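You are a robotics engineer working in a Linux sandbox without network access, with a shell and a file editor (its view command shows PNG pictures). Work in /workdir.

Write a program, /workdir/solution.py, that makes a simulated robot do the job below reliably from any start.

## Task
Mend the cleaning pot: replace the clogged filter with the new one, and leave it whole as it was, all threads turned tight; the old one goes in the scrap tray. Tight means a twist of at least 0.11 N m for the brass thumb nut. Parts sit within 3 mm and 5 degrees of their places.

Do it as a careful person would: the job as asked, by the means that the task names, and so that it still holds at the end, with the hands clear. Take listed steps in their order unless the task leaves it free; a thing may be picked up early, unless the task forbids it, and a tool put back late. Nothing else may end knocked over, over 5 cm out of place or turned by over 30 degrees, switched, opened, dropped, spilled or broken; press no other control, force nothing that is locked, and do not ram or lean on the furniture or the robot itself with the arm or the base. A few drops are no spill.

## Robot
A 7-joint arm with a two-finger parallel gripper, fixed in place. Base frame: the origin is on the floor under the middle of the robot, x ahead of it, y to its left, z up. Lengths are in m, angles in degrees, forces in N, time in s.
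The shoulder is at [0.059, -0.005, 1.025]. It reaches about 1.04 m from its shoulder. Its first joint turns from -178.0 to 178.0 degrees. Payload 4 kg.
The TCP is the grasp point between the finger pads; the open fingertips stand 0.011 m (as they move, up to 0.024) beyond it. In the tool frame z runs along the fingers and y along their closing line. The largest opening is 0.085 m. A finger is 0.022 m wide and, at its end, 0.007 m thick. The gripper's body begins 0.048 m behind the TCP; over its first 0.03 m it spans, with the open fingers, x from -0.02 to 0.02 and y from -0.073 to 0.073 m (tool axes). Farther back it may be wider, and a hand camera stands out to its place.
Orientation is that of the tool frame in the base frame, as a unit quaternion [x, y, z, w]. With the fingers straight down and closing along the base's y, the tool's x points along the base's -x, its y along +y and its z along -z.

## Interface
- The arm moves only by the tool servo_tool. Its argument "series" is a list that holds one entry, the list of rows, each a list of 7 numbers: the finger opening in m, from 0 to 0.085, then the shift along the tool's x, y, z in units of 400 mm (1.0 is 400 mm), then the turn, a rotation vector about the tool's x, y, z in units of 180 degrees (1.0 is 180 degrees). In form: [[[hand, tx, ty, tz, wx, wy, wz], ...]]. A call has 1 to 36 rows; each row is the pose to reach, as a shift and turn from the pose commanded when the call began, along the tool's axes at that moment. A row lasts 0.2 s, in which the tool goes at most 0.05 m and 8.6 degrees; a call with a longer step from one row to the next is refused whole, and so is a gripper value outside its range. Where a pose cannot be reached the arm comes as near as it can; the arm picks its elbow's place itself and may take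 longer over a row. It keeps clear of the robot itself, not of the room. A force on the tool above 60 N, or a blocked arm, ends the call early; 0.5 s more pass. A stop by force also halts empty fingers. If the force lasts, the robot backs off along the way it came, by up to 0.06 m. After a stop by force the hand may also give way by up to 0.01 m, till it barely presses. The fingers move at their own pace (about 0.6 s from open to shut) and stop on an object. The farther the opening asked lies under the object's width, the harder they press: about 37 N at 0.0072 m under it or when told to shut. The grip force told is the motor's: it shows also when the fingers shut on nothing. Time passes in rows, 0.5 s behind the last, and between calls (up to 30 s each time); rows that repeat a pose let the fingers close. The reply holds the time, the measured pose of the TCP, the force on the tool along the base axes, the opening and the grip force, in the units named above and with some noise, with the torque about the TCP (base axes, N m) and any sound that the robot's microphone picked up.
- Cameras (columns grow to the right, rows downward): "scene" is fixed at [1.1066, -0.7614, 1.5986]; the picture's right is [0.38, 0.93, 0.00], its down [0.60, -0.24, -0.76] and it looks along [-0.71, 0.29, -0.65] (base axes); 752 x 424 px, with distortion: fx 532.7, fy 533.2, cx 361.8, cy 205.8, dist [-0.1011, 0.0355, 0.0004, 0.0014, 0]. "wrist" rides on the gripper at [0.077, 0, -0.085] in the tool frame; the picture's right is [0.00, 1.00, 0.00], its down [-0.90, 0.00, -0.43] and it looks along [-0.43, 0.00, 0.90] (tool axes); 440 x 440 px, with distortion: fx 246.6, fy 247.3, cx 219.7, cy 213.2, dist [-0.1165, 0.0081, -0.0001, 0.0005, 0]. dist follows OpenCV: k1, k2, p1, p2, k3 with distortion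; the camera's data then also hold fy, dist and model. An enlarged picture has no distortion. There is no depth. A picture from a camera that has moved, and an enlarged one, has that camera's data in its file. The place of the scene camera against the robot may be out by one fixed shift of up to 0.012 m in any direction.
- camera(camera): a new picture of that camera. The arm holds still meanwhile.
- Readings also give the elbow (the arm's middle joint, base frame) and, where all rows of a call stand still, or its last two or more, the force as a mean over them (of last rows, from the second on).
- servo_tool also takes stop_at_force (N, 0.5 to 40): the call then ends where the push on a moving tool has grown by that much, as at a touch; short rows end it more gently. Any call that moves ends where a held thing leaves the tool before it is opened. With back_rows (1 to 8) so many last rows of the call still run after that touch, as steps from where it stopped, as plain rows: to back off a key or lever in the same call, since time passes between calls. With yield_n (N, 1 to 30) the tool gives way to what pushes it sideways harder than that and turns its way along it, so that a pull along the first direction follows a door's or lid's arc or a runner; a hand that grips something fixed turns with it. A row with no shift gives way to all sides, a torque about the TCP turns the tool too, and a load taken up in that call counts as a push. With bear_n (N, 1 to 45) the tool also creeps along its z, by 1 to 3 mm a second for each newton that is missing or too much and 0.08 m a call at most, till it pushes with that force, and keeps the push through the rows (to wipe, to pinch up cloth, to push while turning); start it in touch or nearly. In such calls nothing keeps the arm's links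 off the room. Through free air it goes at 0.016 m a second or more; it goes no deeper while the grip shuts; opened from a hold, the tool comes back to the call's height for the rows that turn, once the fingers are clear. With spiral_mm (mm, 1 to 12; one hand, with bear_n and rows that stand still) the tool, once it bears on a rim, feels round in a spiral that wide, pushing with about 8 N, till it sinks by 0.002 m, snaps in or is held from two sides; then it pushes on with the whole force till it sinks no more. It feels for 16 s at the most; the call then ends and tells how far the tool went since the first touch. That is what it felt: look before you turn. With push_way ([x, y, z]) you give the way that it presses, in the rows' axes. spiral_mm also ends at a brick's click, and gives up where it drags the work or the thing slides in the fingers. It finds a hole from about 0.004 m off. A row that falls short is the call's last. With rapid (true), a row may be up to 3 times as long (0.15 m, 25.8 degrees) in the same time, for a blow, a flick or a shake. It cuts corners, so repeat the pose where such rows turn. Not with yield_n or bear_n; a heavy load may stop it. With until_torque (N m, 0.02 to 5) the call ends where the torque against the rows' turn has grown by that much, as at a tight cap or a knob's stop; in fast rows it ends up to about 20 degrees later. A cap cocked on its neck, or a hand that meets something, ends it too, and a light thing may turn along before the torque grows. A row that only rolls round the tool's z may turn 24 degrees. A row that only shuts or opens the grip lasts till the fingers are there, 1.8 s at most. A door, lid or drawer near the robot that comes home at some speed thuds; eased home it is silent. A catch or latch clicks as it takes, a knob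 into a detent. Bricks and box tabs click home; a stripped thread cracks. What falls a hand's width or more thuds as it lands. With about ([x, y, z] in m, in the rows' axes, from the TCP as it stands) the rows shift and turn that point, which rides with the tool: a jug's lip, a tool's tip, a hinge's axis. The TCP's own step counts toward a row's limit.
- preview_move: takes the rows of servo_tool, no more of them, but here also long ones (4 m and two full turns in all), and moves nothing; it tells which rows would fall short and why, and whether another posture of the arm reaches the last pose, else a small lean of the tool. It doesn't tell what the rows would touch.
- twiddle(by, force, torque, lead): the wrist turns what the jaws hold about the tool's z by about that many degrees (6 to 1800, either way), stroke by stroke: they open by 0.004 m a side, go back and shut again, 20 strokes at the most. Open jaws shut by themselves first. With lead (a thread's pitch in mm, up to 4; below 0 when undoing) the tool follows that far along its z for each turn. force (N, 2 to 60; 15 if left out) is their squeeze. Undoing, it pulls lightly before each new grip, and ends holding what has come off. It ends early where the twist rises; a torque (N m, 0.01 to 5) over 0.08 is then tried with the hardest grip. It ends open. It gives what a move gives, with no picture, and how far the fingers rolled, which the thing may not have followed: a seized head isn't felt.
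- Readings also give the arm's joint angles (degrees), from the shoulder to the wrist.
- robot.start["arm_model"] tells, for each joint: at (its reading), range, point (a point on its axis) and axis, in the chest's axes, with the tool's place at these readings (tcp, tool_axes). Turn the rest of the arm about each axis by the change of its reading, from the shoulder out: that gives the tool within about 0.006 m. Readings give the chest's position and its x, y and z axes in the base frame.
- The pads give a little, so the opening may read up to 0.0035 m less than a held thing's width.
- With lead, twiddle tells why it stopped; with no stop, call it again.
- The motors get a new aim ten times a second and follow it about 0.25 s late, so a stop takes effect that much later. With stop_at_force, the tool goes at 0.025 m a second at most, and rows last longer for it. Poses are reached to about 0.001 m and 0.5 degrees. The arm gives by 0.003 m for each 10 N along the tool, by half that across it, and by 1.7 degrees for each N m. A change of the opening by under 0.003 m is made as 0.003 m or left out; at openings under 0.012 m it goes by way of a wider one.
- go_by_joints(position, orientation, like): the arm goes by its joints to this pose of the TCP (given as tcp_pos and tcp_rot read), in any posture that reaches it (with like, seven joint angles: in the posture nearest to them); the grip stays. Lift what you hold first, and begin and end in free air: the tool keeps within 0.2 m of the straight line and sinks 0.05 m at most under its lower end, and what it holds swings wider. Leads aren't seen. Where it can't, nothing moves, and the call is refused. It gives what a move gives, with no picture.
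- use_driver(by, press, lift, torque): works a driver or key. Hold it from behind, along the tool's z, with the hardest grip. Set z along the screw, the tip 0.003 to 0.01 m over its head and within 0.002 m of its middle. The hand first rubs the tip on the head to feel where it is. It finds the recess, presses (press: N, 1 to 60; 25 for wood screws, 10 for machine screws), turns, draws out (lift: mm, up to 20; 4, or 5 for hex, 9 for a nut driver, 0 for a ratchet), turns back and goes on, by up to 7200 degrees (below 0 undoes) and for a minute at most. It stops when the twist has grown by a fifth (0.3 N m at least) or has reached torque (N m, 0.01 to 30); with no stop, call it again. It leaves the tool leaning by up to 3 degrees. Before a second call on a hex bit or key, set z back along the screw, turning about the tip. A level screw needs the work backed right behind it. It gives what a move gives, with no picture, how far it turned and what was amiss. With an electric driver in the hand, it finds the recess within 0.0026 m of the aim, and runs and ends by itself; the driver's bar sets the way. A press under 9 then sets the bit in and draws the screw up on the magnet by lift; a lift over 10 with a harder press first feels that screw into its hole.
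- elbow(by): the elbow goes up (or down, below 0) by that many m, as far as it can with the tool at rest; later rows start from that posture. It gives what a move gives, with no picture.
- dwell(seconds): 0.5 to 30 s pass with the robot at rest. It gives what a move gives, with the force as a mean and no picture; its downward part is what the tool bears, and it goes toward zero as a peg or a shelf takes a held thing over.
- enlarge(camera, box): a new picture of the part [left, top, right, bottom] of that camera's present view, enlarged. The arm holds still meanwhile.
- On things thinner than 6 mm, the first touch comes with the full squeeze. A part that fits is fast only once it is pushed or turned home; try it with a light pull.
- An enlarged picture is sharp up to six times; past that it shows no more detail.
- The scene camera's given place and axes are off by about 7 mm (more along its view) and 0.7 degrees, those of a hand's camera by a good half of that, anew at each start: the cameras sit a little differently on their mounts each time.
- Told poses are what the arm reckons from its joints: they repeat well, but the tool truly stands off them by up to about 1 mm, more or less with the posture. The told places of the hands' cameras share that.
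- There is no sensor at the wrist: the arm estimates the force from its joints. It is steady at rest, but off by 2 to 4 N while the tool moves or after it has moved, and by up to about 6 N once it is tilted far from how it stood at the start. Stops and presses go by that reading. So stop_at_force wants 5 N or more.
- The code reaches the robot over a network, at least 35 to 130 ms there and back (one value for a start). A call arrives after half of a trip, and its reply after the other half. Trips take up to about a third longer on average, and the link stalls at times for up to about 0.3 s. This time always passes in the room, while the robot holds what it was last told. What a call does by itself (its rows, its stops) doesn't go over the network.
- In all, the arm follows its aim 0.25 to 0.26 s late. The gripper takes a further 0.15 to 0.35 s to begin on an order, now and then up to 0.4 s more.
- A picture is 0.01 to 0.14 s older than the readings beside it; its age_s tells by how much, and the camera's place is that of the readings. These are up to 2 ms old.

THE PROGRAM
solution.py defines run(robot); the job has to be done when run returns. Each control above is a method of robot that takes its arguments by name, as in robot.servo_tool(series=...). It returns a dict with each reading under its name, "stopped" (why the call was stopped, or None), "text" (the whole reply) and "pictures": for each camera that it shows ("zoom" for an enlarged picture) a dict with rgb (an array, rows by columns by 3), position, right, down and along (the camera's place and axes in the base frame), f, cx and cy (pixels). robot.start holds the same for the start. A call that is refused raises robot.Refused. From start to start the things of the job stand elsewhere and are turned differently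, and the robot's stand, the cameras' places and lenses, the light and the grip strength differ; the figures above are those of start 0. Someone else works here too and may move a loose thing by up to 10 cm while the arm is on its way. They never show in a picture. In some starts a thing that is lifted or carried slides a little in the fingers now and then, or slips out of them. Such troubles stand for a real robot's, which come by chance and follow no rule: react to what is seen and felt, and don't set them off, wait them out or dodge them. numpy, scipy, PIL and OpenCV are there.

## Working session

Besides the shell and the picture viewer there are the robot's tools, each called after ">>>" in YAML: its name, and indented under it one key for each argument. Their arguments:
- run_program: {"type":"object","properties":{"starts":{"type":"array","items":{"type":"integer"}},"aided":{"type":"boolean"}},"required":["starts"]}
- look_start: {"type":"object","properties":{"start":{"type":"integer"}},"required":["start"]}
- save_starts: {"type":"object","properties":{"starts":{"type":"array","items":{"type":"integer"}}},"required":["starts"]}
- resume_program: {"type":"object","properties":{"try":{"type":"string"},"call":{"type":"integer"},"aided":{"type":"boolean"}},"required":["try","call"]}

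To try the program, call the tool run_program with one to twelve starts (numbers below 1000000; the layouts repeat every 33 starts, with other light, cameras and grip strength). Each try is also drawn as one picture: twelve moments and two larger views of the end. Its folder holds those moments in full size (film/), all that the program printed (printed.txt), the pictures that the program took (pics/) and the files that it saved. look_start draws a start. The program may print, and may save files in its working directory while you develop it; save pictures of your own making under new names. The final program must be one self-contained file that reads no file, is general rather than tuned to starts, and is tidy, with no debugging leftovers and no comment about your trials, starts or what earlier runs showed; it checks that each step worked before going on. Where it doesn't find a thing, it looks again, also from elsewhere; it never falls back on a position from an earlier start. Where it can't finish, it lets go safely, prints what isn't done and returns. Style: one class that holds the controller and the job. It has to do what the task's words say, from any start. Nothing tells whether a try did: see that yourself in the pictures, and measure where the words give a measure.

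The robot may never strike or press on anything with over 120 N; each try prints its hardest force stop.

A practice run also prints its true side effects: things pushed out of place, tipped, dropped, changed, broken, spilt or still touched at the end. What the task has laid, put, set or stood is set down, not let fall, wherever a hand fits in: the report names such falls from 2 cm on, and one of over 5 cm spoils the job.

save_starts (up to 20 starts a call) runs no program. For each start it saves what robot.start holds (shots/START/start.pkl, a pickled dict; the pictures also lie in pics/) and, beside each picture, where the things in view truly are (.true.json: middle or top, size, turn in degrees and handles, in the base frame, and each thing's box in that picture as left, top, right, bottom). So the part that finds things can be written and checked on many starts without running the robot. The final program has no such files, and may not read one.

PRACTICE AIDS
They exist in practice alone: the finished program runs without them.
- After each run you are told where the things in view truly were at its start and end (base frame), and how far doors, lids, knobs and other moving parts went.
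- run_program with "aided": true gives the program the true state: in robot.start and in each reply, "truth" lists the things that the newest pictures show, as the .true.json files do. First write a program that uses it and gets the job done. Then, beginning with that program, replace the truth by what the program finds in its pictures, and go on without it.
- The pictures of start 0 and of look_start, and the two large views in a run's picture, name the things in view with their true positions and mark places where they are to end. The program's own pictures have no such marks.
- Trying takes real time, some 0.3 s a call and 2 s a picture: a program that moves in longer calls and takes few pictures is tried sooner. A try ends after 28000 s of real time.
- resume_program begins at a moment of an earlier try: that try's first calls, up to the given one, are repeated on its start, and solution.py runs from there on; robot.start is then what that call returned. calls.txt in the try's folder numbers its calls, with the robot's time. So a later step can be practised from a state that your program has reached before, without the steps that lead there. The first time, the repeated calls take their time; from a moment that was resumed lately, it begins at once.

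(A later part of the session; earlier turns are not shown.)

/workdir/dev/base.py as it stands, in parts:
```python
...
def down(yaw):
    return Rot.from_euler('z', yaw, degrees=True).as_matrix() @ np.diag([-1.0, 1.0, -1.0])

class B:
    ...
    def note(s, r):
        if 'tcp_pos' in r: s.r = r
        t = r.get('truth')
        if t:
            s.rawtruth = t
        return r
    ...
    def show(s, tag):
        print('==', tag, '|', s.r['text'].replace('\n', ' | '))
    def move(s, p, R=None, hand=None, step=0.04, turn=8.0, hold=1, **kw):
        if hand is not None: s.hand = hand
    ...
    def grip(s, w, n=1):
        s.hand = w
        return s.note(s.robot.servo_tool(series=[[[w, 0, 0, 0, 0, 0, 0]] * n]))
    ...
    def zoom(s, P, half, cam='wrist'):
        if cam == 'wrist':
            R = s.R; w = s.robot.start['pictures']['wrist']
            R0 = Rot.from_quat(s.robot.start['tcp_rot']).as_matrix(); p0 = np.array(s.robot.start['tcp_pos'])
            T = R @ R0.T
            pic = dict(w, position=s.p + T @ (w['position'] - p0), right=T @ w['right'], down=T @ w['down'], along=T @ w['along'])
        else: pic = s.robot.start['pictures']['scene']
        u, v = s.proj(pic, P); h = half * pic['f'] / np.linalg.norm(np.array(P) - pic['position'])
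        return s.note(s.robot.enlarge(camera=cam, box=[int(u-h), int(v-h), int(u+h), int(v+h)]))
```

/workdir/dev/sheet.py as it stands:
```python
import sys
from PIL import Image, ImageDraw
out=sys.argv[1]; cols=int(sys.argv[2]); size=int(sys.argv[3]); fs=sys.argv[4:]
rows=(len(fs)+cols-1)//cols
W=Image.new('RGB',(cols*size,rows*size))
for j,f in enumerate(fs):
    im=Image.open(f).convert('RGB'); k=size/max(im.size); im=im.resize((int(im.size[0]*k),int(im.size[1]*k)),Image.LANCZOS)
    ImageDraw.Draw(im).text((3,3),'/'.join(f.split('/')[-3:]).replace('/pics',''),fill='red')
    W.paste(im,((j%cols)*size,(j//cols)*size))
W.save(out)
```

View /workdir/pics/s.png

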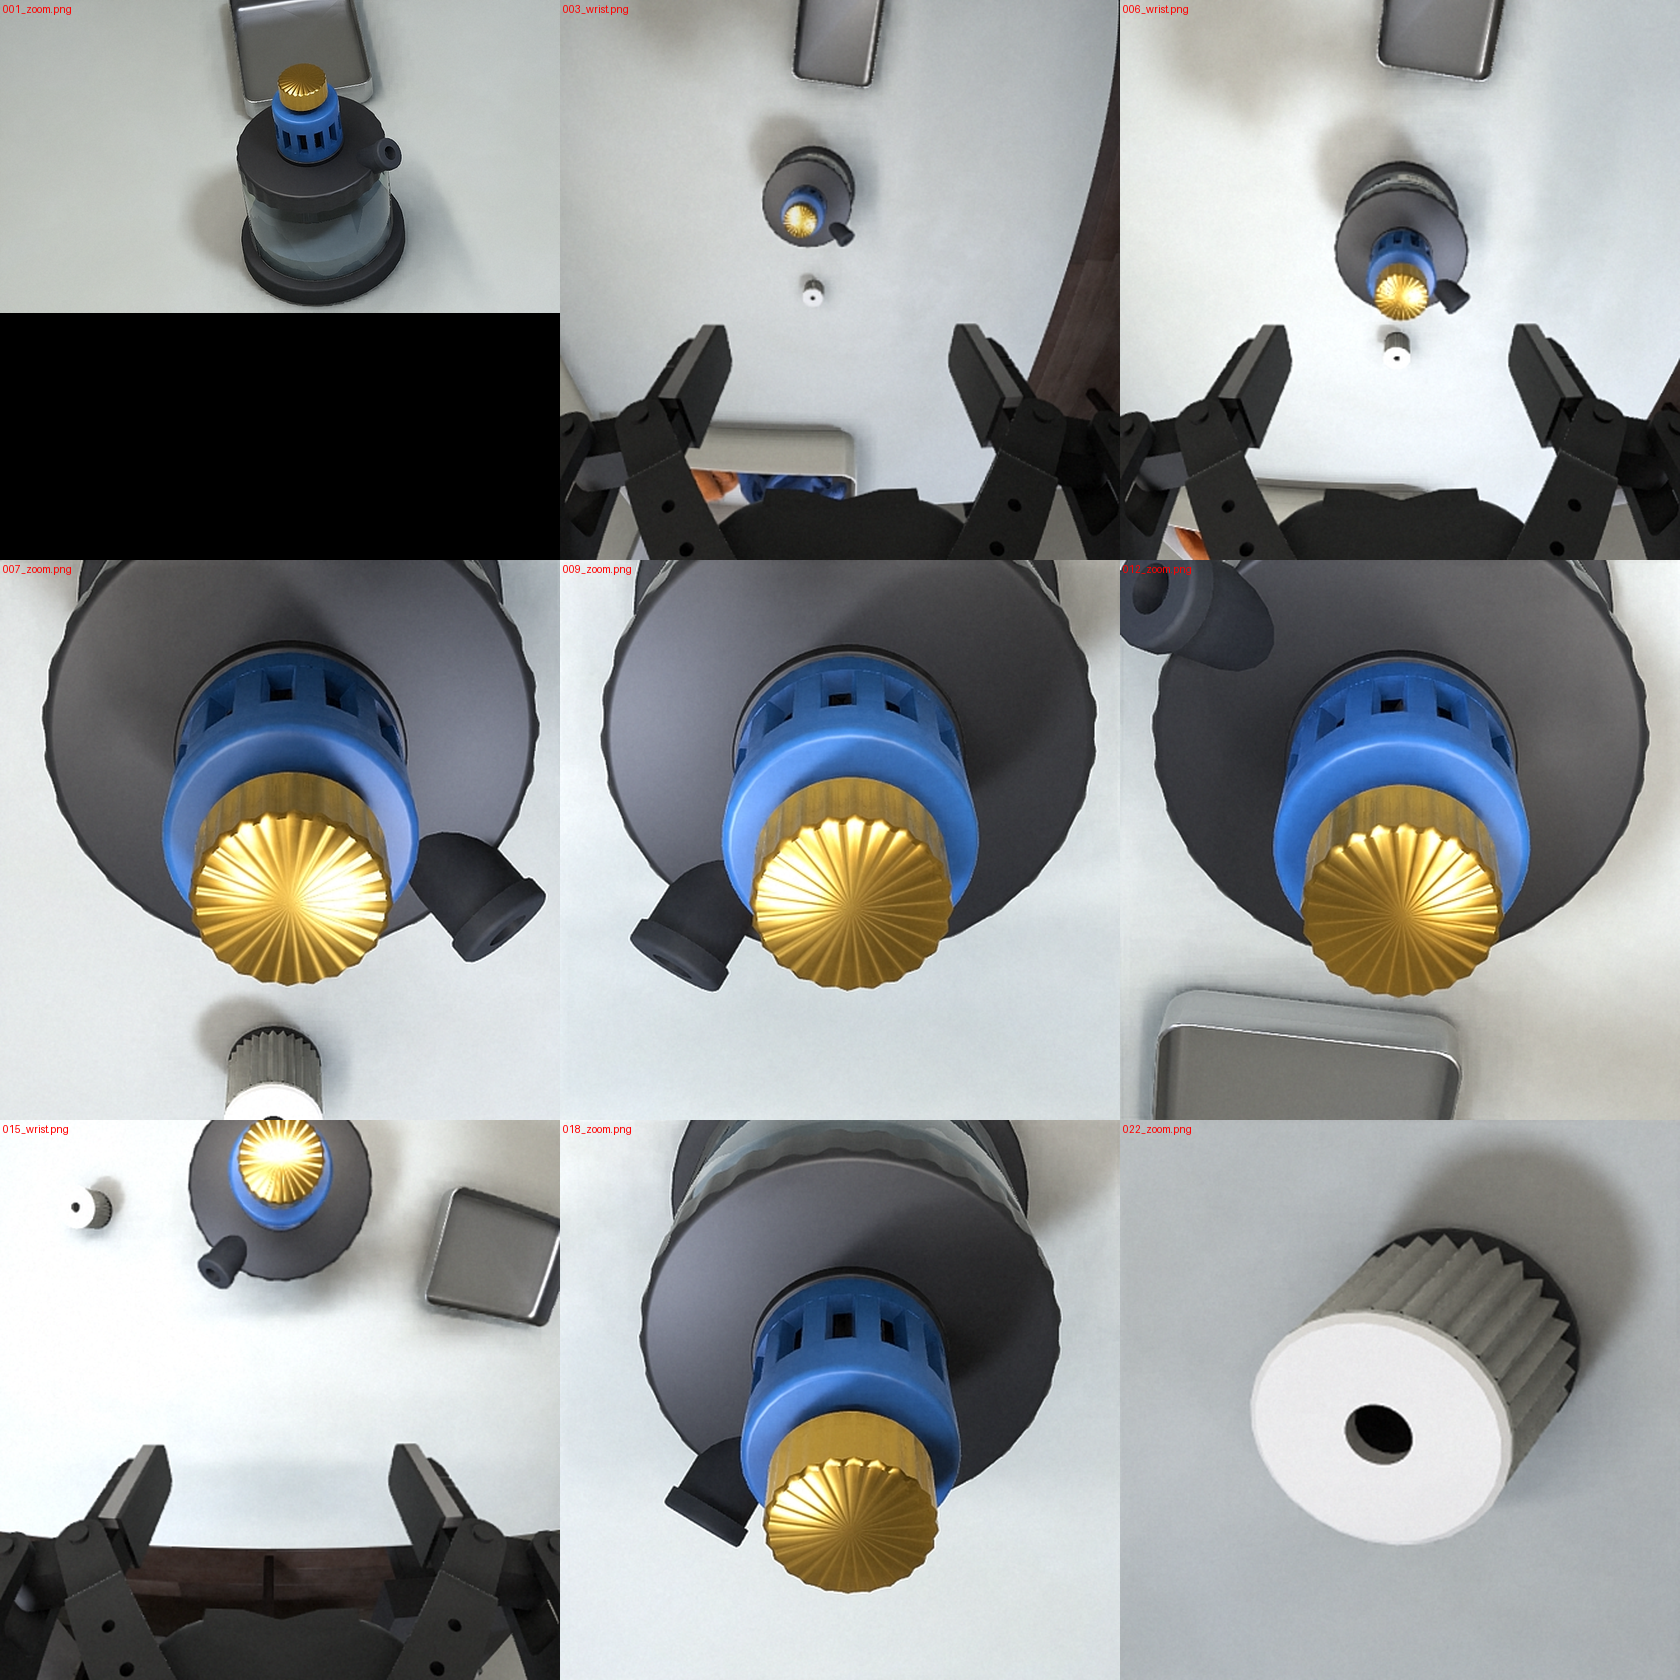

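```bash
cd /workdir; python3 - <<'E'
s=open('dev/base.py').read()
s=s.replace("""print('==', tag, '|', s.r['text'].replace('\\n', ' | '))""","""print('==', tag, '|', ' | '.join(l for l in s.r['text'].split('\\n') if not l.startswith(('chest','elbow','joints allow'))), '| STOP', s.r['stopped'])""")
s+='''
    def things(s):
        s.robot.camera(camera='scene') if False else None
        r = s.robot.camera(camera='wrist')
        T = {t['name']: t for t in r.get('truth', [])}
        for k, t in T.items(): print('     ', k, t.get('centre'), t.get('yaw'), t.get('tilt'), t.get('foot_top_z'))
        return T
'''
open('dev/base.py','w').write(s)
E
cat > dev/e2.py <<'E'
def run(robot):
    b = B(robot)
    T = {t['name']: t for t in robot.start['truth']}
    nut = np.array(T['brass thumb nut']['centre']); fil = np.array(T['new filter']['centre'])
    yaw = T['cleaning pot']['yaw'] + 180
    R = down(yaw)
    b.move(nut + [0, 0, 0.07], R); b.show('near')
    b.move(nut + [0, 0, 0.04], R, hand=0.045); b.show('near')
    b.move([nut[0], nut[1], 0.885], R, step=0.01); b.show('at')
    b.zoom(nut, 0.04)
    b.things()
    b.grip(0.02); b.show('grip')
    b.zoom(nut, 0.04)
    r = b.note(robot.twiddle(by=-360, lead=-1.0, force=30, torque=0.4)); b.show('tw'); print(r.keys())
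    b.things()
    b.zoom(nut, 0.04)
    r = b.note(robot.twiddle(by=-720, lead=-1.0, force=30, torque=0.4)); b.show('tw')
    b.things()
    b.zoom(nut, 0.04)
E
cat dev/base.py dev/e2.py > solution.py
```

```text
(no output)
```

>>> run_program:
  starts: [0]
  aided: true

```text
start 0: the program ran to its end; ended at 108 s after 13 calls; force stops 0; side effects: none; picture: runs/006_start0/film.png
truly, at the start (base frame, m): cleaning pot middle [0.335, -0.637, 0.803], turned -129.0 degrees; new filter middle [0.464, -0.644, 0.753], turned -75.0 degrees; blue filter guard middle [0.333, -0.64, 0.843], turned -129.0 degrees; brass thumb nut middle [0.333, -0.64, 0.866], turned -129.0 degrees; scrap tray top [0.171, -0.611, 0.744], turned 172.0 degrees
truly, at the end (base frame, m): cleaning pot middle [0.335, -0.637, 0.803], turned -129.0 degrees; new filter middle [0.464, -0.644, 0.753], turned -75.0 degrees; blue filter guard middle [0.333, -0.64, 0.843], turned -129.0 degrees; brass thumb nut middle [0.333, -0.64, 0.869], turned -130.0 degrees; clogged filter middle [0.333, -0.64, 0.841], turned -129.0 degrees; scrap tray top [0.171, -0.611, 0.744], turned 172.0 degrees; scrap tray middle [0.171, -0.611, 0.749], turned 172.0 degrees
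] | opening: 0.0451 | grip_force: 0.1 | joint angles: [-62.8, 65.4, 21.0, 26.4, -19.0, 89.8, -56.6] | STOP None
      cleaning pot [0.335, -0.637, 0.803] -129.0 0 [0.74, 0.867]
      new filter [0.464, -0.644, 0.753] -75.0 0 [0.74, 0.766]
      blue filter guard [0.333, -0.64, 0.843] -129.0 0 [0.828, 0.858]
      brass thumb nut [0.333, -0.64, 0.866] -129.0 0 [0.858, 0.874]
      clogged filter [0.333, -0.64, 0.841] -129.0 0 [0.828, 0.854]
      scrap tray [0.171, -0.611, 0.749] 172.0 0 [0.74, 0.758]
== grip | clock: 7.7 | tcp_pos: [0.3319, -0.6401, 0.885] | tcp_rot: [-0.433, 0.901, 0.002, -0.001] | force: [-0.8, 2.8, 1.1] | mean force: [-0.21, 1.96, 1.07] | ft_torque: [-0.2, 0.08, 0.22] | opening: 0.0264 | grip_force: 28.4 | joint angles: [-62.9, 65.5, 21.1, 26.2, -19.0, 90.1, -56.7] | STOP None
== tw | clock: 35.9 | tcp_pos: [0.3324, -0.6391, 0.8862] | tcp_rot: [0.901, 0.434, 0.001, 0.004] | force: [1.2, -0.7, -0.4] | mean force: [1.16, -0.68, -0.39] | ft_torque: [-0.01, 0.07, 0.15] | opening: 0.0392 | grip_force: 0.1 | joint angles: [-67.9, 64.1, -3.7, 28.4, 3.2, 87.1, 117.5] | fingers rolled: -360.0 | strokes: 3 | STOP None
dict_keys(['stopped', 'text', 'clock', 'tcp_pos', 'tcp_rot', 'force', 'mean force', 'ft_torque', 'opening', 'grip_force', 'joint angles', 'elbow', 'chest position', 'chest axes', 'fingers rolled', 'strokes', 'truth', 'pictures'])
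      cleaning pot [0.335, -0.637, 0.803] -129.0 0 [0.74, 0.867]
      new filter [0.464, -0.644, 0.753] -75.0 0 [0.74, 0.766]
      blue filter guard [0.333, -0.64, 0.843] -129.0 0 [0.828, 0.858]
      brass thumb nut [0.333, -0.64, 0.867] -129.0 0 [0.859, 0.875]
      clogged filter [0.333, -0.64, 0.841] -129.0 0 [0.828, 0.854]
      scrap tray [0.171, -0.611, 0.749] 172.0 0 [0.74, 0.758]
== tw | clock: 107.5 | tcp_pos: [0.3324, -0.6389, 0.8898] | tcp_rot: [0.901, 0.434, 0.002, 0.003] | force: [0.3, 0.1, 0.0] | mean force: [0.28, 0.25, -0.15] | ft_torque: [0.01, 0.13, -0.08] | opening: 0.0403 | grip_force: 0.1 | joint angles: [-68.4, 64.4, -6.1, 27.3, 5.2, 88.1, 117.1] | fingers rolled: -720.0 | strokes: 5 | STOP None
      cleaning pot [0.335, -0.637, 0.803] -129.0 0 [0.74, 0.867]
      new filter [0.464, -0.644, 0.753] -75.0 0 [0.74, 0.766]
      blue filter guard [0.333, -0.64, 0.843] -129.0 0 [0.828, 0.858]
      brass thumb nut [0.333, -0.64, 0.869] -130.0 0 [0.861, 0.877]
      clogged filter [0.333, -0.64, 0.841] -129.0 0 [0.828, 0.854]
      scrap tray [0.171, -0.611, 0.749] 172.0 0 [0.74, 0.758]
```

```bash
cd /workdir; cat runs/006_start0/calls.txt; cat > dev/e3.py <<'E'
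def run(robot):
    b = B(robot)
    for i in range(3):
        r = b.note(robot.twiddle(by=-1800, lead=-1.0, force=15)); b.show('tw')
        b.things()
        if r['opening'] < 0.03: break
E
cat dev/base.py dev/e3.py > solution.py
```

```text
1 3.4 s servo_tool
2 4.3 s servo_tool
3 5.7 s servo_tool
4 5.8 s enlarge
5 5.8 s camera
6 7.7 s servo_tool
7 8.0 s enlarge
8 35.9 s twiddle
9 35.9 s camera
10 36.0 s enlarge
11 107.5 s twiddle
12 107.5 s camera
13 107.6 s enlarge
```

>>> resume_program:
  try: "006_start0"
  call: 11
  aided: true

```text
start 0: the program ran to its end; ended at 213 s after 4 calls; force stops 0; side effects: filter nut is still touched; picture: runs/007_start0/film.png
truly, at the start (base frame, m): cleaning pot middle [0.335, -0.637, 0.803], turned -129.0 degrees; new filter middle [0.464, -0.644, 0.753], turned -75.0 degrees; blue filter guard middle [0.333, -0.64, 0.843], turned -129.0 degrees; brass thumb nut middle [0.333, -0.64, 0.866], turned -129.0 degrees; scrap tray top [0.171, -0.611, 0.744], turned 172.0 degrees
truly, at the end (base frame, m): cleaning pot middle [0.335, -0.637, 0.803], turned -129.0 degrees; new filter middle [0.464, -0.644, 0.753], turned -75.0 degrees; blue filter guard middle [0.333, -0.64, 0.843], turned -129.0 degrees; brass thumb nut middle [0.333, -0.641, 0.877], turned -96.0 degrees; scrap tray top [0.171, -0.611, 0.744], turned 172.0 degrees; scrap tray middle [0.171, -0.611, 0.749], turned 172.0 degrees
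== tw | clock: 177.3 | tcp_pos: [0.3317, -0.6402, 0.8926] | tcp_rot: [0.699, 0.716, 0.003, 0.003] | force: [2.8, -0.9, -0.4] | mean force: [2.84, -0.87, -0.46] | ft_torque: [0.12, 0.46, 0.06] | opening: 0.0392 | grip_force: 0.1 | joint angles: [-69.6, 65.1, -11.7, 25.7, 10.2, 89.4, 155.9] | fingers rolled: -760.0 | strokes: 5 | STOP None
      cleaning pot [0.335, -0.637, 0.803] -129.0 0 [0.74, 0.867]
      new filter [0.464, -0.644, 0.753] -75.0 0 [0.74, 0.766]
      blue filter guard [0.333, -0.64, 0.843] -129.0 0 [0.828, 0.858]
      brass thumb nut [0.333, -0.64, 0.871] -91.0 0 [0.863, 0.879]
      scrap tray [0.171, -0.611, 0.749] 172.0 0 [0.74, 0.758]
== tw | clock: 213.2 | tcp_pos: [0.3319, -0.6401, 0.8984] | tcp_rot: [0.7, 0.714, 0.004, 0.003] | force: [0.7, 0.2, -1.1] | ft_torque: [-0.08, 0.22, -0.01] | opening: 0.0259 | grip_force: 36.6 | joint angles: [-69.5, 65.2, -11.7, 24.6, 10.1, 90.6, 155.8] | fingers rolled: -360.0 | strokes: 3 | stopped: it has come off its thread and is still held | STOP it has come off its thread and is still held
      cleaning pot [0.335, -0.637, 0.803] -129.0 0 [0.74, 0.867]
      new filter [0.464, -0.644, 0.753] -75.0 0 [0.74, 0.766]
      blue filter guard [0.333, -0.64, 0.843] -129.0 0 [0.828, 0.858]
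      brass thumb nut [0.333, -0.641, 0.877] -96.0 0 [0.869, 0.885]
      scrap tray [0.171, -0.611, 0.749] 172.0 0 [0.74, 0.758]
```

```bash
cd /workdir; cat runs/007_start0/calls.txt; cat > dev/e4.py <<'E'
def run(robot):
    b = B(robot)
    b.hand = 0.019
    p = b.p; ax = np.array([0.3325, -0.640]); R = down(51)
    b.move(p + [0, 0, 0.03], step=0.01); b.show('lift')
    b.zoom(b.p - [0,0,0.02], 0.035)
    b.things()
    spot = np.array([0.30, -0.50])
    b.move([*spot, 0.93], R); b.show('over')
    b.things()
    b.move([*spot, 0.78], R); b.show('low')
    b.zoom(b.p - [0,0,0.02], 0.035)
    b.move([*spot, 0.755], R, step=0.002, stop_at_force=6); b.show('touch')
    b.things()
    b.grip(0.045, 3); b.show('open')
    b.move([*spot, 0.92], R); b.show('up')
    b.move([*ax, 0.90], R, hand=0.06); b.show('over guard')
    b.zoom([*ax, 0.855], 0.03)
    b.move([*ax, 0.858], R, step=0.01); b.show('at guard')
    b.zoom([*ax, 0.85], 0.04)
    b.grip(0.033); b.show('grip guard')
    b.zoom([*ax, 0.85], 0.04)
    b.move([*ax, 0.915], R, step=0.01); b.show('guard up')
    b.zoom([*ax, 0.88], 0.05)
    b.things()
    spot = np.array([0.38, -0.50])
    b.move([*spot, 0.915], R); b.show('over')
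    b.move([*spot, 0.785], R); b.show('low')
    b.move([*spot, 0.76], R, step=0.002, stop_at_force=6); b.show('touch')
    b.grip(0.06, 3); b.show('open')
    b.move([*spot, 0.80], R); b.show('up')
    b.zoom([*spot, 0.76], 0.03)
    b.move([*spot, 0.92], R); b.show('up')
    b.move([*ax, 0.90], R, hand=0.05); b.show('over filter')
    b.zoom([*ax, 0.85], 0.03)
    b.things()
    b.move([*ax, 0.857], R, step=0.01); b.show('at filter')
    b.grip(0.022); b.show('grip filter')
    b.zoom([*ax, 0.85], 0.03)
    b.move([*ax, 0.915], R, step=0.01); b.show('filter up')
    b.zoom([*ax, 0.9], 0.03)
    b.zoom([*ax, 0.845], 0.03)
    b.things()
    spot = np.array([0.171, -0.611])
    b.move([*spot, 0.915], R); b.show('over')
    b.zoom([*ax, 0.845], 0.04)
    b.move([*spot, 0.785], R); b.show('low')
    b.move([*spot, 0.76], R, step=0.002, stop_at_force=6); b.show('touch')
    b.grip(0.04, 3); b.show('open')
    b.move([*spot, 0.92], R); b.show('up')
    b.things()
    b.move([*ax, 0.89], R, hand=0.085); b.show('over stud')
    b.zoom([*ax, 0.85], 0.03)
    b.zoom([*ax, 0.84], 0.04, 'scene')
E
cat dev/base.py dev/e4.py > solution.py
```

```text
1 3.4 s servo_tool
2 4.3 s servo_tool
3 5.7 s servo_tool
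4 5.8 s enlarge
5 5.8 s camera
6 7.7 s servo_tool
7 8.0 s enlarge
8 35.9 s twiddle
9 35.9 s camera
10 36.0 s enlarge
11 107.5 s twiddle
12 177.3 s twiddle
13 177.4 s camera
14 213.2 s twiddle
15 213.2 s camera
```

>>> resume_program:
  try: "007_start0"
  call: 14
  aided: true

```text
start 0: the program crashed; ended at 215 s after 1 calls; force stops 0; side effects: none; picture: runs/008_start0/film.png
truly, at the start (base frame, m): cleaning pot middle [0.335, -0.637, 0.803], turned -129.0 degrees; new filter middle [0.464, -0.644, 0.753], turned -75.0 degrees; blue filter guard middle [0.333, -0.64, 0.843], turned -129.0 degrees; brass thumb nut middle [0.333, -0.64, 0.866], turned -129.0 degrees; scrap tray top [0.171, -0.611, 0.744], turned 172.0 degrees
truly, at the end (base frame, m): cleaning pot middle [0.335, -0.637, 0.803], turned -129.0 degrees; new filter middle [0.464, -0.644, 0.753], turned -75.0 degrees; blue filter guard middle [0.333, -0.64, 0.843], turned -129.0 degrees; brass thumb nut middle [0.393, -0.862, 0.753], turned 96.0 degrees; scrap tray top [0.171, -0.611, 0.744], turned 172.0 degrees; scrap tray middle [0.171, -0.611, 0.749], turned 172.0 degrees
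== lift | clock: 214.5 | tcp_pos: [0.3315, -0.6402, 0.9288] | tcp_rot: [0.7, 0.714, 0.002, 0.004] | force: [1.1, -0.5, -1.8] | ft_torque: [-0.09, 0.21, -0.15] | opening: 0.0029 | grip_force: 0.0 | joint angles: [-68.9, 65.6, -11.5, 18.0, 10.0, 96.5, 156.4] | stopped in row 5: the held thing left the tool; the commanded pose is now the measured one | STOP stopped in row 5: the held thing left the tool; the commanded pose is now the measured one
Traceback (most recent call last):
  File "solution.py", line 65, in run
    b.zoom(b.p - [0,0,0.02], 0.035)
    ~~~~~~^^^^^^^^^^^^^^^^^^^^^^^^^
  File "solution.py", line 46, in zoom
    R = s.R; w = s.robot.start['pictures']['wrist']
                 ~~~~~~~~~~~~~~~~~~~~~~~~~^^^^^^^^^
KeyError: 'wrist'
```

```bash
cd /workdir/runs/008_start0; sed -e 's/| joint angles[^|]*//' -e 's/| tcp_rot[^|]*//' printed.txt | grep -v -e 'scrap tray' -e 'new filter'; ls pics | grep png
```

```text
== lift | clock: 214.5 | tcp_pos: [0.3315, -0.6402, 0.9288] | force: [1.1, -0.5, -1.8] | ft_torque: [-0.09, 0.21, -0.15] | opening: 0.0029 | grip_force: 0.0 | stopped in row 5: the held thing left the tool; the commanded pose is now the measured one | STOP stopped in row 5: the held thing left the tool; the commanded pose is now the measured one
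Traceback (most recent call last):
  File "solution.py", line 65, in run
    b.zoom(b.p - [0,0,0.02], 0.035)
    ~~~~~~^^^^^^^^^^^^^^^^^^^^^^^^^
  File "solution.py", line 46, in zoom
    R = s.R; w = s.robot.start['pictures']['wrist']
                 ~~~~~~~~~~~~~~~~~~~~~~~~~^^^^^^^^^
KeyError: 'wrist'ls: cannot access 'pics': No such file or directory
```

View /workdir/runs/008_start0/film.png

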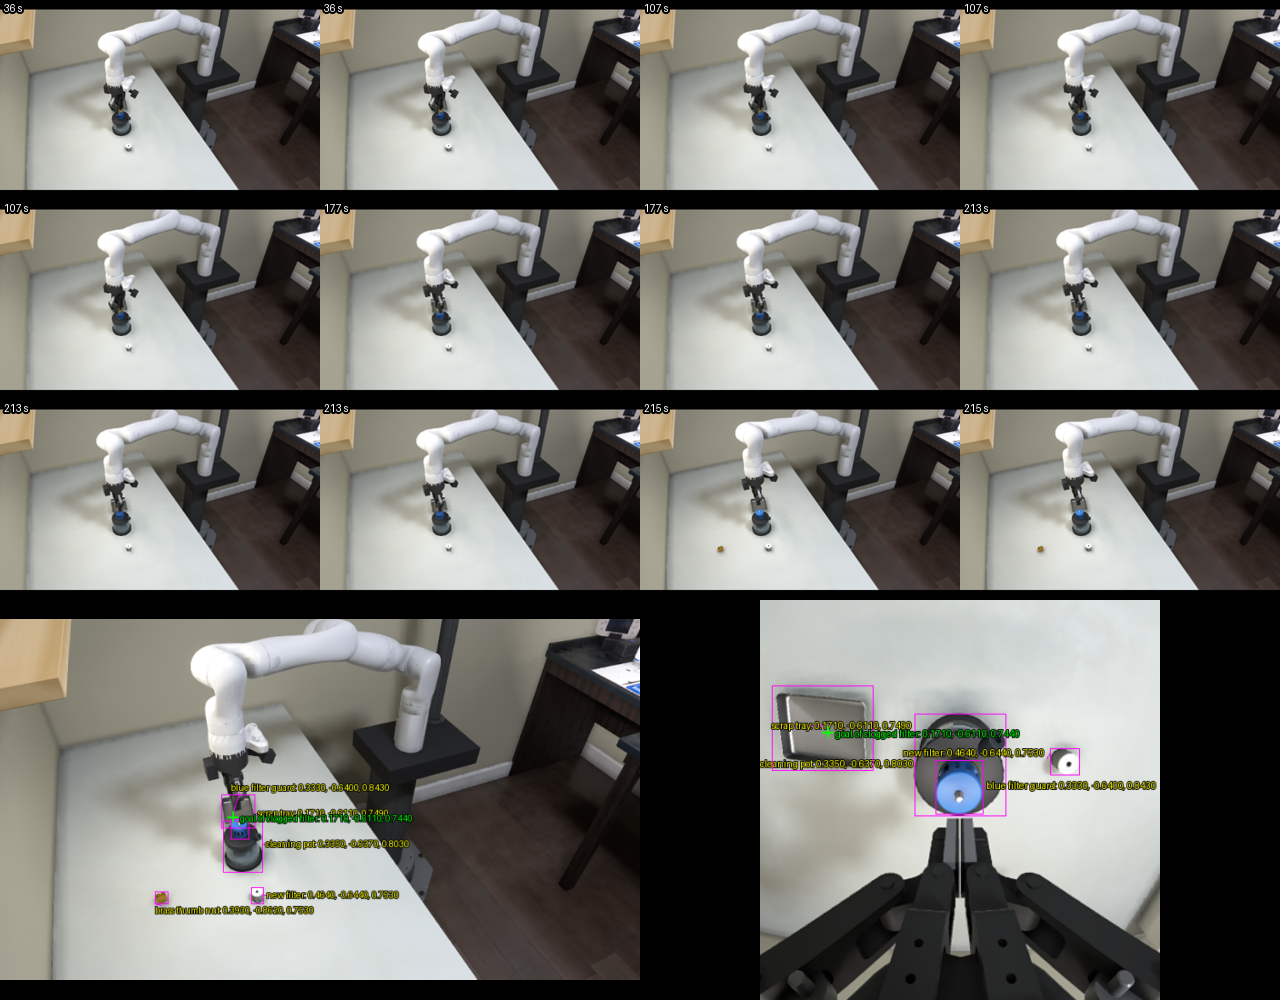

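```bash
cd /workdir; ls runs/007_start0/pics runs/006_start0/pics | grep png;  python3 dev/sheet.py pics/s.png 4 400 runs/006_start0/pics/*zoom.png runs/007_start0/pics/*.png; head -c 1500 runs/006_start0/printed.txt
```

```text
000_scene.png
000_wrist.png
005_zoom.png
006_wrist.png
008_zoom.png
011_wrist.png
012_zoom.png
015_wrist.png
016_zoom.png
018_wrist.png
021_wrist.png
== near | clock: 3.4 | tcp_pos: [0.3328, -0.6402, 0.9358] | tcp_rot: [-0.43, 0.903, 0.002, -0.001] | force: [0.0, -0.9, -1.6] | ft_torque: [-0.01, 0.05, -0.09] | opening: 0.0851 | grip_force: 0.0 | joint angles: [-64.8, 66.9, 21.2, 13.0, -19.7, 101.1, -59.5] | STOP None
== near | clock: 4.3 | tcp_pos: [0.334, -0.64, 0.9065] | tcp_rot: [-0.43, 0.903, -0.003, 0.002] | force: [1.0, -0.2, -1.6] | ft_torque: [-0.04, 0.16, 0.03] | opening: 0.0451 | grip_force: 0.0 | joint angles: [-63.3, 64.8, 21.0, 23.6, -19.3, 92.7, -57.5] | STOP None
== at | clock: 5.7 | tcp_pos: [0.3327, -0.6407, 0.8847] | tcp_rot: [-0.434, 0.901, 0.001, 0.0] | force: [0.6, 0.6, 0.7] | ft_torque: [-0.25, 0.1, 0.1] | opening: 0.0451 | grip_force: 0.1 | joint angles: [-62.8, 65.4, 21.0, 26.4, -19.0, 89.8, -56.6] | STOP None
      cleaning pot [0.335, -0.637, 0.803] -129.0 0 [0.74, 0.867]
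      new filter [0.464, -0.644, 0.753] -75.0 0 [0.74, 0.766]
      blue filter guard [0.333, -0.64, 0.843] -129.0 0 [0.828, 0.858]
      brass thumb nut [0.333, -0.64, 0.866] -129.0 0 [0.858, 0.874]
      clogged filter [0.333, -0.64, 0.841] -129.0 0 [0.828, 0.854]
      scrap tray [0.171, -0.611, 0.749] 172.0 0 [0.74, 0.758]
== grip | clock: 7.7 | tcp_pos: [0.3319, -0.6401, 0.885] | tcp_rot: [-0.433, 0.901, 0.002, -0.001] | force: [-0.8, 2.8, 1.1] | mean force: [-0.21, 1.96, 1.07] | ft_torque: [-0.2, 0.08, 0.22] | opening: 0.0264 | grip_force: 28.4 | joint angles: [-62.9, 65.5, 21.1, 26.2, -19.0, 90.1, -56.7] | STOP None
== tw 
```

View /workdir/pics/s.png

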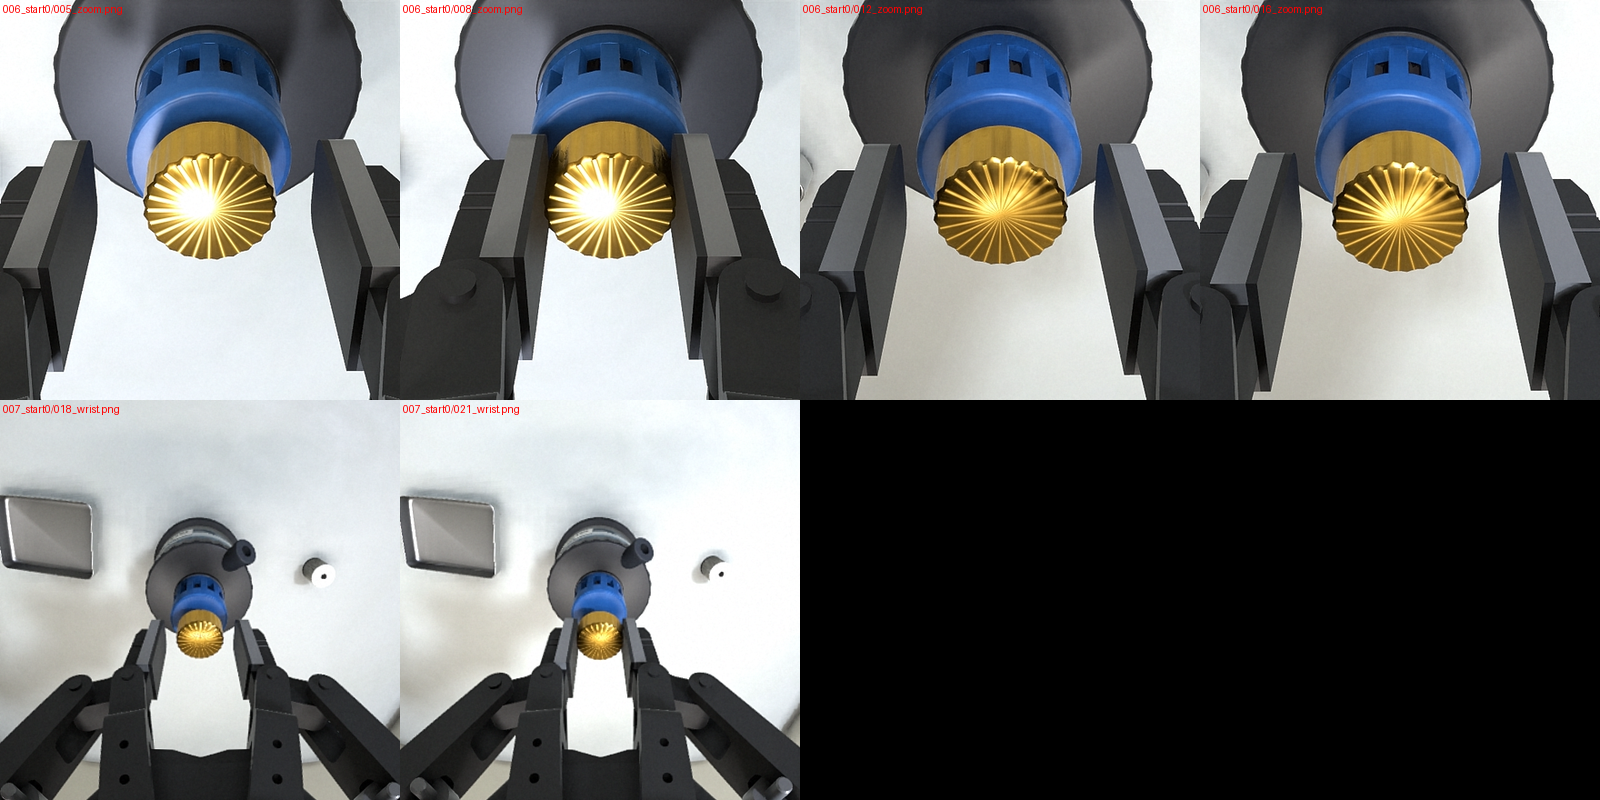

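```bash
cd /workdir; python3 - <<'E'
s=open('dev/base.py').read()
a=s.index("            R = s.R; w = s.robot.start"); b=s.index("        u, v = s.proj")
s=s[:a]+"""            R = s.R
            pic = dict(f=246.6, fy=247.3, cx=219.7, cy=213.2, dist=[-0.1165, 0.0081], position=s.p + R @ [0.077, 0, -0.085], right=R @ [0, 1, 0], down=R @ [-0.9031, 0, -0.4294], along=R @ [-0.4294, 0, 0.9031])
        else: pic = s.robot.camera(camera='scene')['pictures']['scene']
"""+s[b:]
open('dev/base.py','w').write(s)
E
cat > dev/e5.py <<'E'
def run(robot):
    b = B(robot)
    b.hand = 0.019
    b.zoom(b.p - [0,0,0.02], 0.035)
    b.grip(0.019, 3); b.show('grip')
    b.zoom(b.p - [0,0,0.02], 0.035)
    for i in range(6):
        b.move(b.p + [0, 0, 0.006], step=0.003); b.show('lift')
        r = b.zoom(b.p - [0,0,0.02], 0.035)
        print([t for t in r.get('truth', []) if 'nut' in t['name']])
        if b.r['stopped']: break
E
cat dev/base.py dev/e5.py > solution.py
```

```text
(no output)
```

>>> resume_program:
  try: "007_start0"
  call: 14
  aided: true

```text
start 0: the program ran to its end; ended at 223 s after 15 calls; force stops 0; side effects: filter nut is still touched; picture: runs/009_start0/film.png
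truly, at the start (base frame, m): cleaning pot middle [0.335, -0.637, 0.803], turned -129.0 degrees; new filter middle [0.464, -0.644, 0.753], turned -75.0 degrees; blue filter guard middle [0.333, -0.64, 0.843], turned -129.0 degrees; brass thumb nut middle [0.333, -0.64, 0.866], turned -129.0 degrees; scrap tray top [0.171, -0.611, 0.744], turned 172.0 degrees
truly, at the end (base frame, m): cleaning pot middle [0.335, -0.637, 0.803], turned -129.0 degrees; new filter middle [0.464, -0.644, 0.753], turned -75.0 degrees; blue filter guard middle [0.333, -0.64, 0.843], turned -129.0 degrees; brass thumb nut middle [0.333, -0.64, 0.913], turned -92.0 degrees; scrap tray top [0.171, -0.611, 0.744], turned 172.0 degrees; scrap tray middle [0.171, -0.611, 0.749], turned 172.0 degrees
lift | clock: 215.8 | tcp_pos: [0.3317, -0.6401, 0.9039] | tcp_rot: [0.7, 0.714, 0.003, 0.003] | force: [-0.1, -0.5, -1.4] | ft_torque: [0.04, 0.08, 0.03] | opening: 0.0264 | grip_force: 36.9 | joint angles: [-69.4, 65.2, -11.6, 23.4, 10.1, 91.6, 155.9] | STOP None
[{'name': 'brass thumb nut', 'centre': [0.333, -0.641, 0.883], 'size': [0.026, 0.026, 0.016], 'yaw': -92.0, 'tilt': 0, 'foot_top_z': [0.875, 0.891]}]
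== lift | clock: 217.2 | tcp_pos: [0.3323, -0.6402, 0.9099] | tcp_rot: [0.7, 0.714, 0.003, 0.003] | force: [0.3, -0.3, -1.3] | ft_torque: [0.04, 0.08, -0.1] | opening: 0.0264 | grip_force: 36.8 | joint angles: [-69.2, 65.4, -11.6, 21.8, 10.1, 93.0, 156.0] | STOP None
[{'name': 'brass thumb nut', 'centre': [0.334, -0.641, 0.889], 'size': [0.026, 0.026, 0.016], 'yaw': -92.0, 'tilt': 0, 'foot_top_z': [0.881, 0.897]}]
== lift | clock: 218.6 | tcp_pos: [0.3324, -0.6403, 0.9162] | tcp_rot: [0.7, 0.714, 0.004, 0.003] | force: [1.5, 0.4, -0.9] | ft_torque: [-0.15, 0.13, 0.02] | opening: 0.0264 | grip_force: 37.0 | joint angles: [-69.1, 65.6, -11.5, 20.3, 10.1, 94.3, 156.2] | STOP None
[{'name': 'brass thumb nut', 'centre': [0.334, -0.641, 0.895], 'size': [0.026, 0.026, 0.016], 'yaw': -92.0, 'tilt': 0, 'foot_top_z': [0.887, 0.903]}]
== lift | clock: 220.0 | tcp_pos: [0.3323, -0.64, 0.922] | tcp_rot: [0.7, 0.714, 0.004, 0.003] | force: [1.8, -0.2, -1.4] | ft_torque: [-0.05, 0.35, 0.01] | opening: 0.0264 | grip_force: 36.9 | joint angles: [-68.9, 65.7, -11.5, 19.0, 10.0, 95.6, 156.3] | STOP None
[{'name': 'brass thumb nut', 'centre': [0.334, -0.641, 0.901], 'size': [0.026, 0.026, 0.016], 'yaw': -92.0, 'tilt': 0, 'foot_top_z': [0.893, 0.909]}]
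== lift | clock: 221.5 | tcp_pos: [0.3319, -0.6404, 0.9283] | tcp_rot: [0.7, 0.714, 0.003, 0.003] | force: [2.6, 0.1, -1.4] | ft_torque: [0.0, 0.34, -0.09] | opening: 0.0264 | grip_force: 37.1 | joint angles: [-68.8, 66.0, -11.4, 17.1, 10.0, 97.1, 156.5] | STOP None
[{'name': 'brass thumb nut', 'centre': [0.333, -0.641, 0.907], 'size': [0.026, 0.026, 0.016], 'yaw': -92.0, 'tilt': 0, 'foot_top_z': [0.899, 0.915]}]
== lift | clock: 222.9 | tcp_pos: [0.3321, -0.6398, 0.9336] | tcp_rot: [0.7, 0.714, 0.004, 0.003] | force: [0.8, 0.7, -0.9] | ft_torque: [-0.07, 0.1, 0.0] | opening: 0.0264 | grip_force: 37.3 | joint angles: [-68.7, 66.2, -11.4, 15.7, 10.0, 98.3, 156.6] | STOP None
[{'name': 'brass thumb nut', 'centre': [0.333, -0.64, 0.913], 'size': [0.026, 0.026, 0.016], 'yaw': -92.0, 'tilt': 0, 'foot_top_z': [0.905, 0.921]}]
```

```bash
cd /workdir/runs/009_start0; sed -e 's/| joint angles[^|]*//' -e 's/| tcp_rot[^|]*//' printed.txt | grep -v -e 'scrap tray' -e 'new filter'; cd /workdir; python3 dev/sheet.py pics/s.png 4 400 runs/009_start0/pics/*zoom.png
```

```text
== grip | clock: 214.4 | tcp_pos: [0.3317, -0.6398, 0.8982] | force: [0.6, 0.1, -1.3] | mean force: [0.55, 0.2, -1.31] | ft_torque: [-0.07, 0.24, -0.02] | opening: 0.0264 | grip_force: 36.8 | STOP None
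== lift | clock: 215.8 | tcp_pos: [0.3317, -0.6401, 0.9039] | force: [-0.1, -0.5, -1.4] | ft_torque: [0.04, 0.08, 0.03] | opening: 0.0264 | grip_force: 36.9 | STOP None
[{'name': 'brass thumb nut', 'centre': [0.333, -0.641, 0.883], 'size': [0.026, 0.026, 0.016], 'yaw': -92.0, 'tilt': 0, 'foot_top_z': [0.875, 0.891]}]
== lift | clock: 217.2 | tcp_pos: [0.3323, -0.6402, 0.9099] | force: [0.3, -0.3, -1.3] | ft_torque: [0.04, 0.08, -0.1] | opening: 0.0264 | grip_force: 36.8 | STOP None
[{'name': 'brass thumb nut', 'centre': [0.334, -0.641, 0.889], 'size': [0.026, 0.026, 0.016], 'yaw': -92.0, 'tilt': 0, 'foot_top_z': [0.881, 0.897]}]
== lift | clock: 218.6 | tcp_pos: [0.3324, -0.6403, 0.9162] | force: [1.5, 0.4, -0.9] | ft_torque: [-0.15, 0.13, 0.02] | opening: 0.0264 | grip_force: 37.0 | STOP None
[{'name': 'brass thumb nut', 'centre': [0.334, -0.641, 0.895], 'size': [0.026, 0.026, 0.016], 'yaw': -92.0, 'tilt': 0, 'foot_top_z': [0.887, 0.903]}]
== lift | clock: 220.0 | tcp_pos: [0.3323, -0.64, 0.922] | force: [1.8, -0.2, -1.4] | ft_torque: [-0.05, 0.35, 0.01] | opening: 0.0264 | grip_force: 36.9 | STOP None
[{'name': 'brass thumb nut', 'centre': [0.334, -0.641, 0.901], 'size': [0.026, 0.026, 0.016], 'yaw': -92.0, 'tilt': 0, 'foot_top_z': [0.893, 0.909]}]
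== lift | clock: 221.5 | tcp_pos: [0.3319, -0.6404, 0.9283] | force: [2.6, 0.1, -1.4] | ft_torque: [0.0, 0.34, -0.09] | opening: 0.0264 | grip_force: 37.1 | STOP None
[{'name': 'brass thumb nut', 'centre': [0.333, -0.641, 0.907], 'size': [0.026, 0.026, 0.016], 'yaw': -92.0, 'tilt': 0, 'foot_top_z': [0.899, 0.915]}]
== lift | clock: 222.9 | tcp_pos: [0.3321, -0.6398, 0.9336] | force: [0.8, 0.7, -0.9] | ft_torque: [-0.07, 0.1, 0.0] | opening: 0.0264 | grip_force: 37.3 | STOP None
[{'name': 'brass thumb nut', 'centre': [0.333, -0.64, 0.913], 'size': [0.026, 0.026, 0.016], 'yaw': -92.0, 'tilt': 0, 'foot_top_z': [0.905, 0.921]}]
```

View /workdir/pics/s.png

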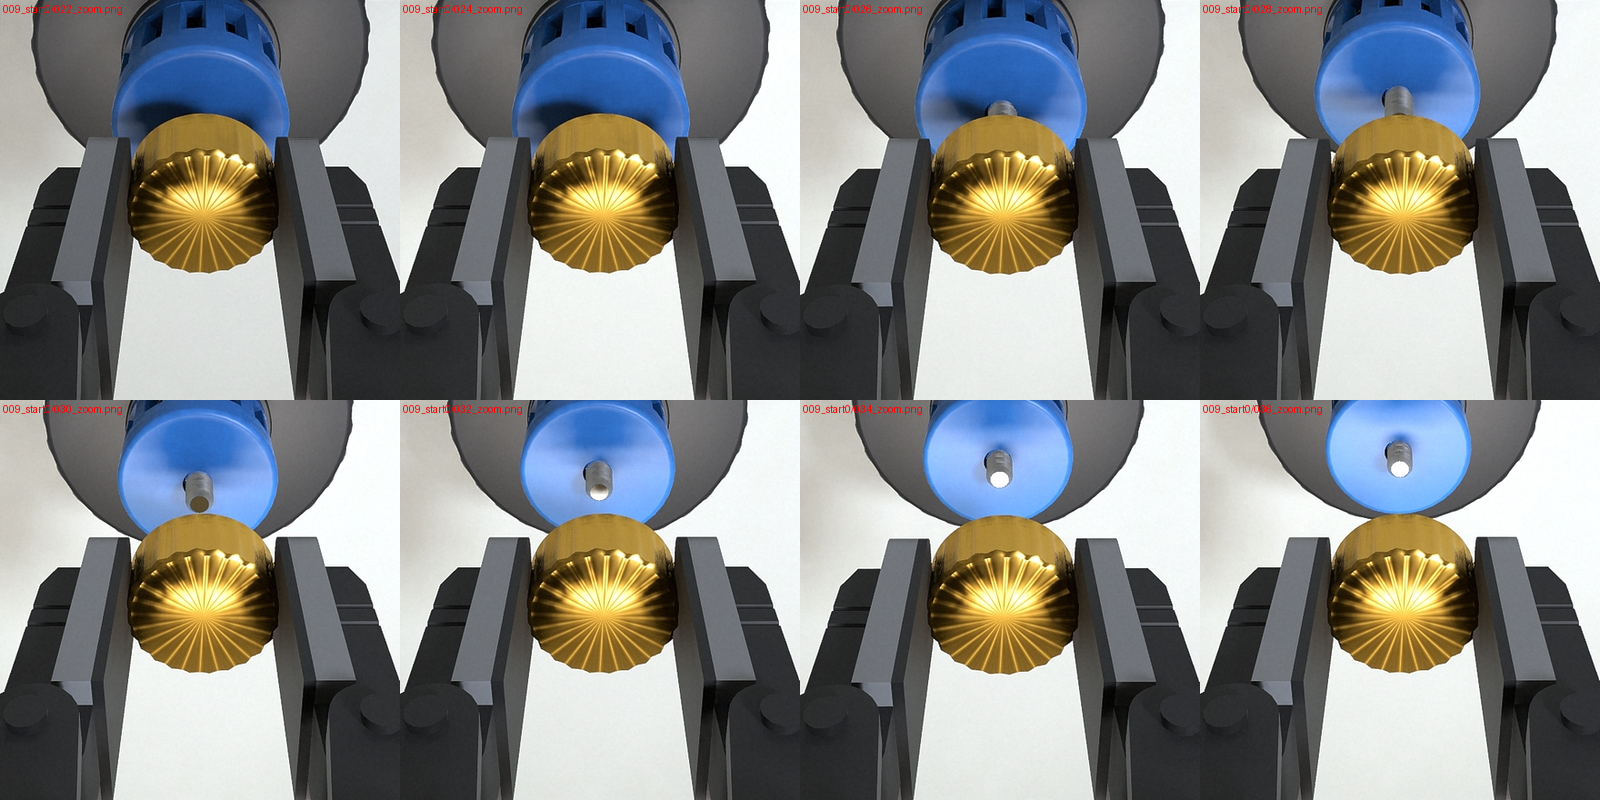

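```bash
cd /workdir; sed -i "s/    b.hand = 0.019/    b.grip(0.019, 3)/" dev/e4.py; cat dev/base.py dev/e4.py > solution.py
```

```text
(no output)
```

>>> resume_program:
  try: "007_start0"
  call: 14
  aided: true

```text
start 0: the program crashed; ended at 474 s after 267 calls; force stops 0; side effects: none; picture: runs/010_start0/film.png
truly, at the start (base frame, m): cleaning pot middle [0.335, -0.637, 0.803], turned -129.0 degrees; new filter middle [0.464, -0.644, 0.753], turned -75.0 degrees; blue filter guard middle [0.333, -0.64, 0.843], turned -129.0 degrees; brass thumb nut middle [0.333, -0.64, 0.866], turned -129.0 degrees; scrap tray top [0.171, -0.611, 0.744], turned 172.0 degrees
truly, at the end (base frame, m): cleaning pot middle [0.335, -0.637, 0.803], turned -129.0 degrees; new filter middle [0.464, -0.644, 0.753], turned -75.0 degrees; blue filter guard middle [0.333, -0.64, 0.843], turned -129.0 degrees; brass thumb nut middle [0.23, -0.476, 0.748], turned -26.0 degrees; clogged filter middle [0.333, -0.64, 0.841], turned -129.0 degrees; scrap tray top [0.171, -0.611, 0.744], turned 172.0 degrees; scrap tray middle [0.171, -0.611, 0.749], turned 172.0 degrees
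 got | STOP stopped in row 2: the force on the tool changed by as much as was asked; the commanded pose now lies on the row's line, as far along as the tool got
      cleaning pot [0.335, -0.637, 0.803] -129.0 0 [0.74, 0.867]
      new filter [0.464, -0.644, 0.753] -75.0 0 [0.74, 0.766]
      blue filter guard [0.333, -0.64, 0.843] -129.0 0 [0.828, 0.858]
      brass thumb nut [0.231, -0.475, 0.749] -25.0 8 [0.739, 0.759]
      clogged filter [0.333, -0.64, 0.841] -129.0 0 [0.828, 0.854]
      scrap tray [0.171, -0.611, 0.749] 172.0 0 [0.74, 0.758]
== open | clock: 472.3 | tcp_pos: [0.2291, -0.4722, 0.7705] | tcp_rot: [0.1, 0.993, -0.064, -0.005] | force: [0.6, 0.1, -1.2] | mean force: [0.72, 0.22, -1.02] | ft_torque: [-0.16, 0.14, 0.02] | opening: 0.0448 | grip_force: 0.0 | joint angles: [-107.4, 84.5, -91.0, 100.3, 91.9, 90.4, 175.5] | STOP None
== up | clock: 473.1 | tcp_pos: [0.2291, -0.4723, 0.7705] | tcp_rot: [0.1, 0.993, -0.064, -0.005] | force: [0.6, 0.1, -1.2] | ft_torque: [-0.15, 0.15, 0.02] | opening: 0.0448 | grip_force: 0.0 | joint angles: [-107.4, 84.5, -91.0, 100.3, 91.9, 90.4, 175.5] | out of reach, approached as far as the arm can: row 1 (row 1: joint 7 at its end (1 is at the shoulder); short by 0.021 m and 8.0 degrees) | STOP None
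== over guard | clock: 474.3 | tcp_pos: [0.2291, -0.4722, 0.7705] | tcp_rot: [0.1, 0.993, -0.064, -0.005] | force: [0.6, 0.1, -1.3] | ft_torque: [-0.15, 0.14, 0.02] | opening: 0.0595 | grip_force: 0.0 | joint angles: [-107.4, 84.5, -91.0, 100.3, 91.9, 90.4, 175.5] | out of reach, approached as far as the arm can: row 1 (row 1: joint 7 at its end (1 is at the shoulder); short by 0.029 m and 8.0 degrees) | STOP None
Traceback (most recent call last):
  File "solution.py", line 75, in run
    b.zoom([*ax, 0.855], 0.03)
    ~~~~~~^^^^^^^^^^^^^^^^^^^^
  File "solution.py", line 50, in zoom
    return s.note(s.robot.enlarge(camera=cam, box=[int(u-h), int(v-h), int(u+h), int(v+h)]))
                  ~~~~~~~~~~~~~~~^^^^^^^^^^^^^^^^^^^^^^^^^^^^^^^^^^^^^^^^^^^^^^^^^^^^^^^^^^
Refused: -26 is not a number from 0 to 440
```

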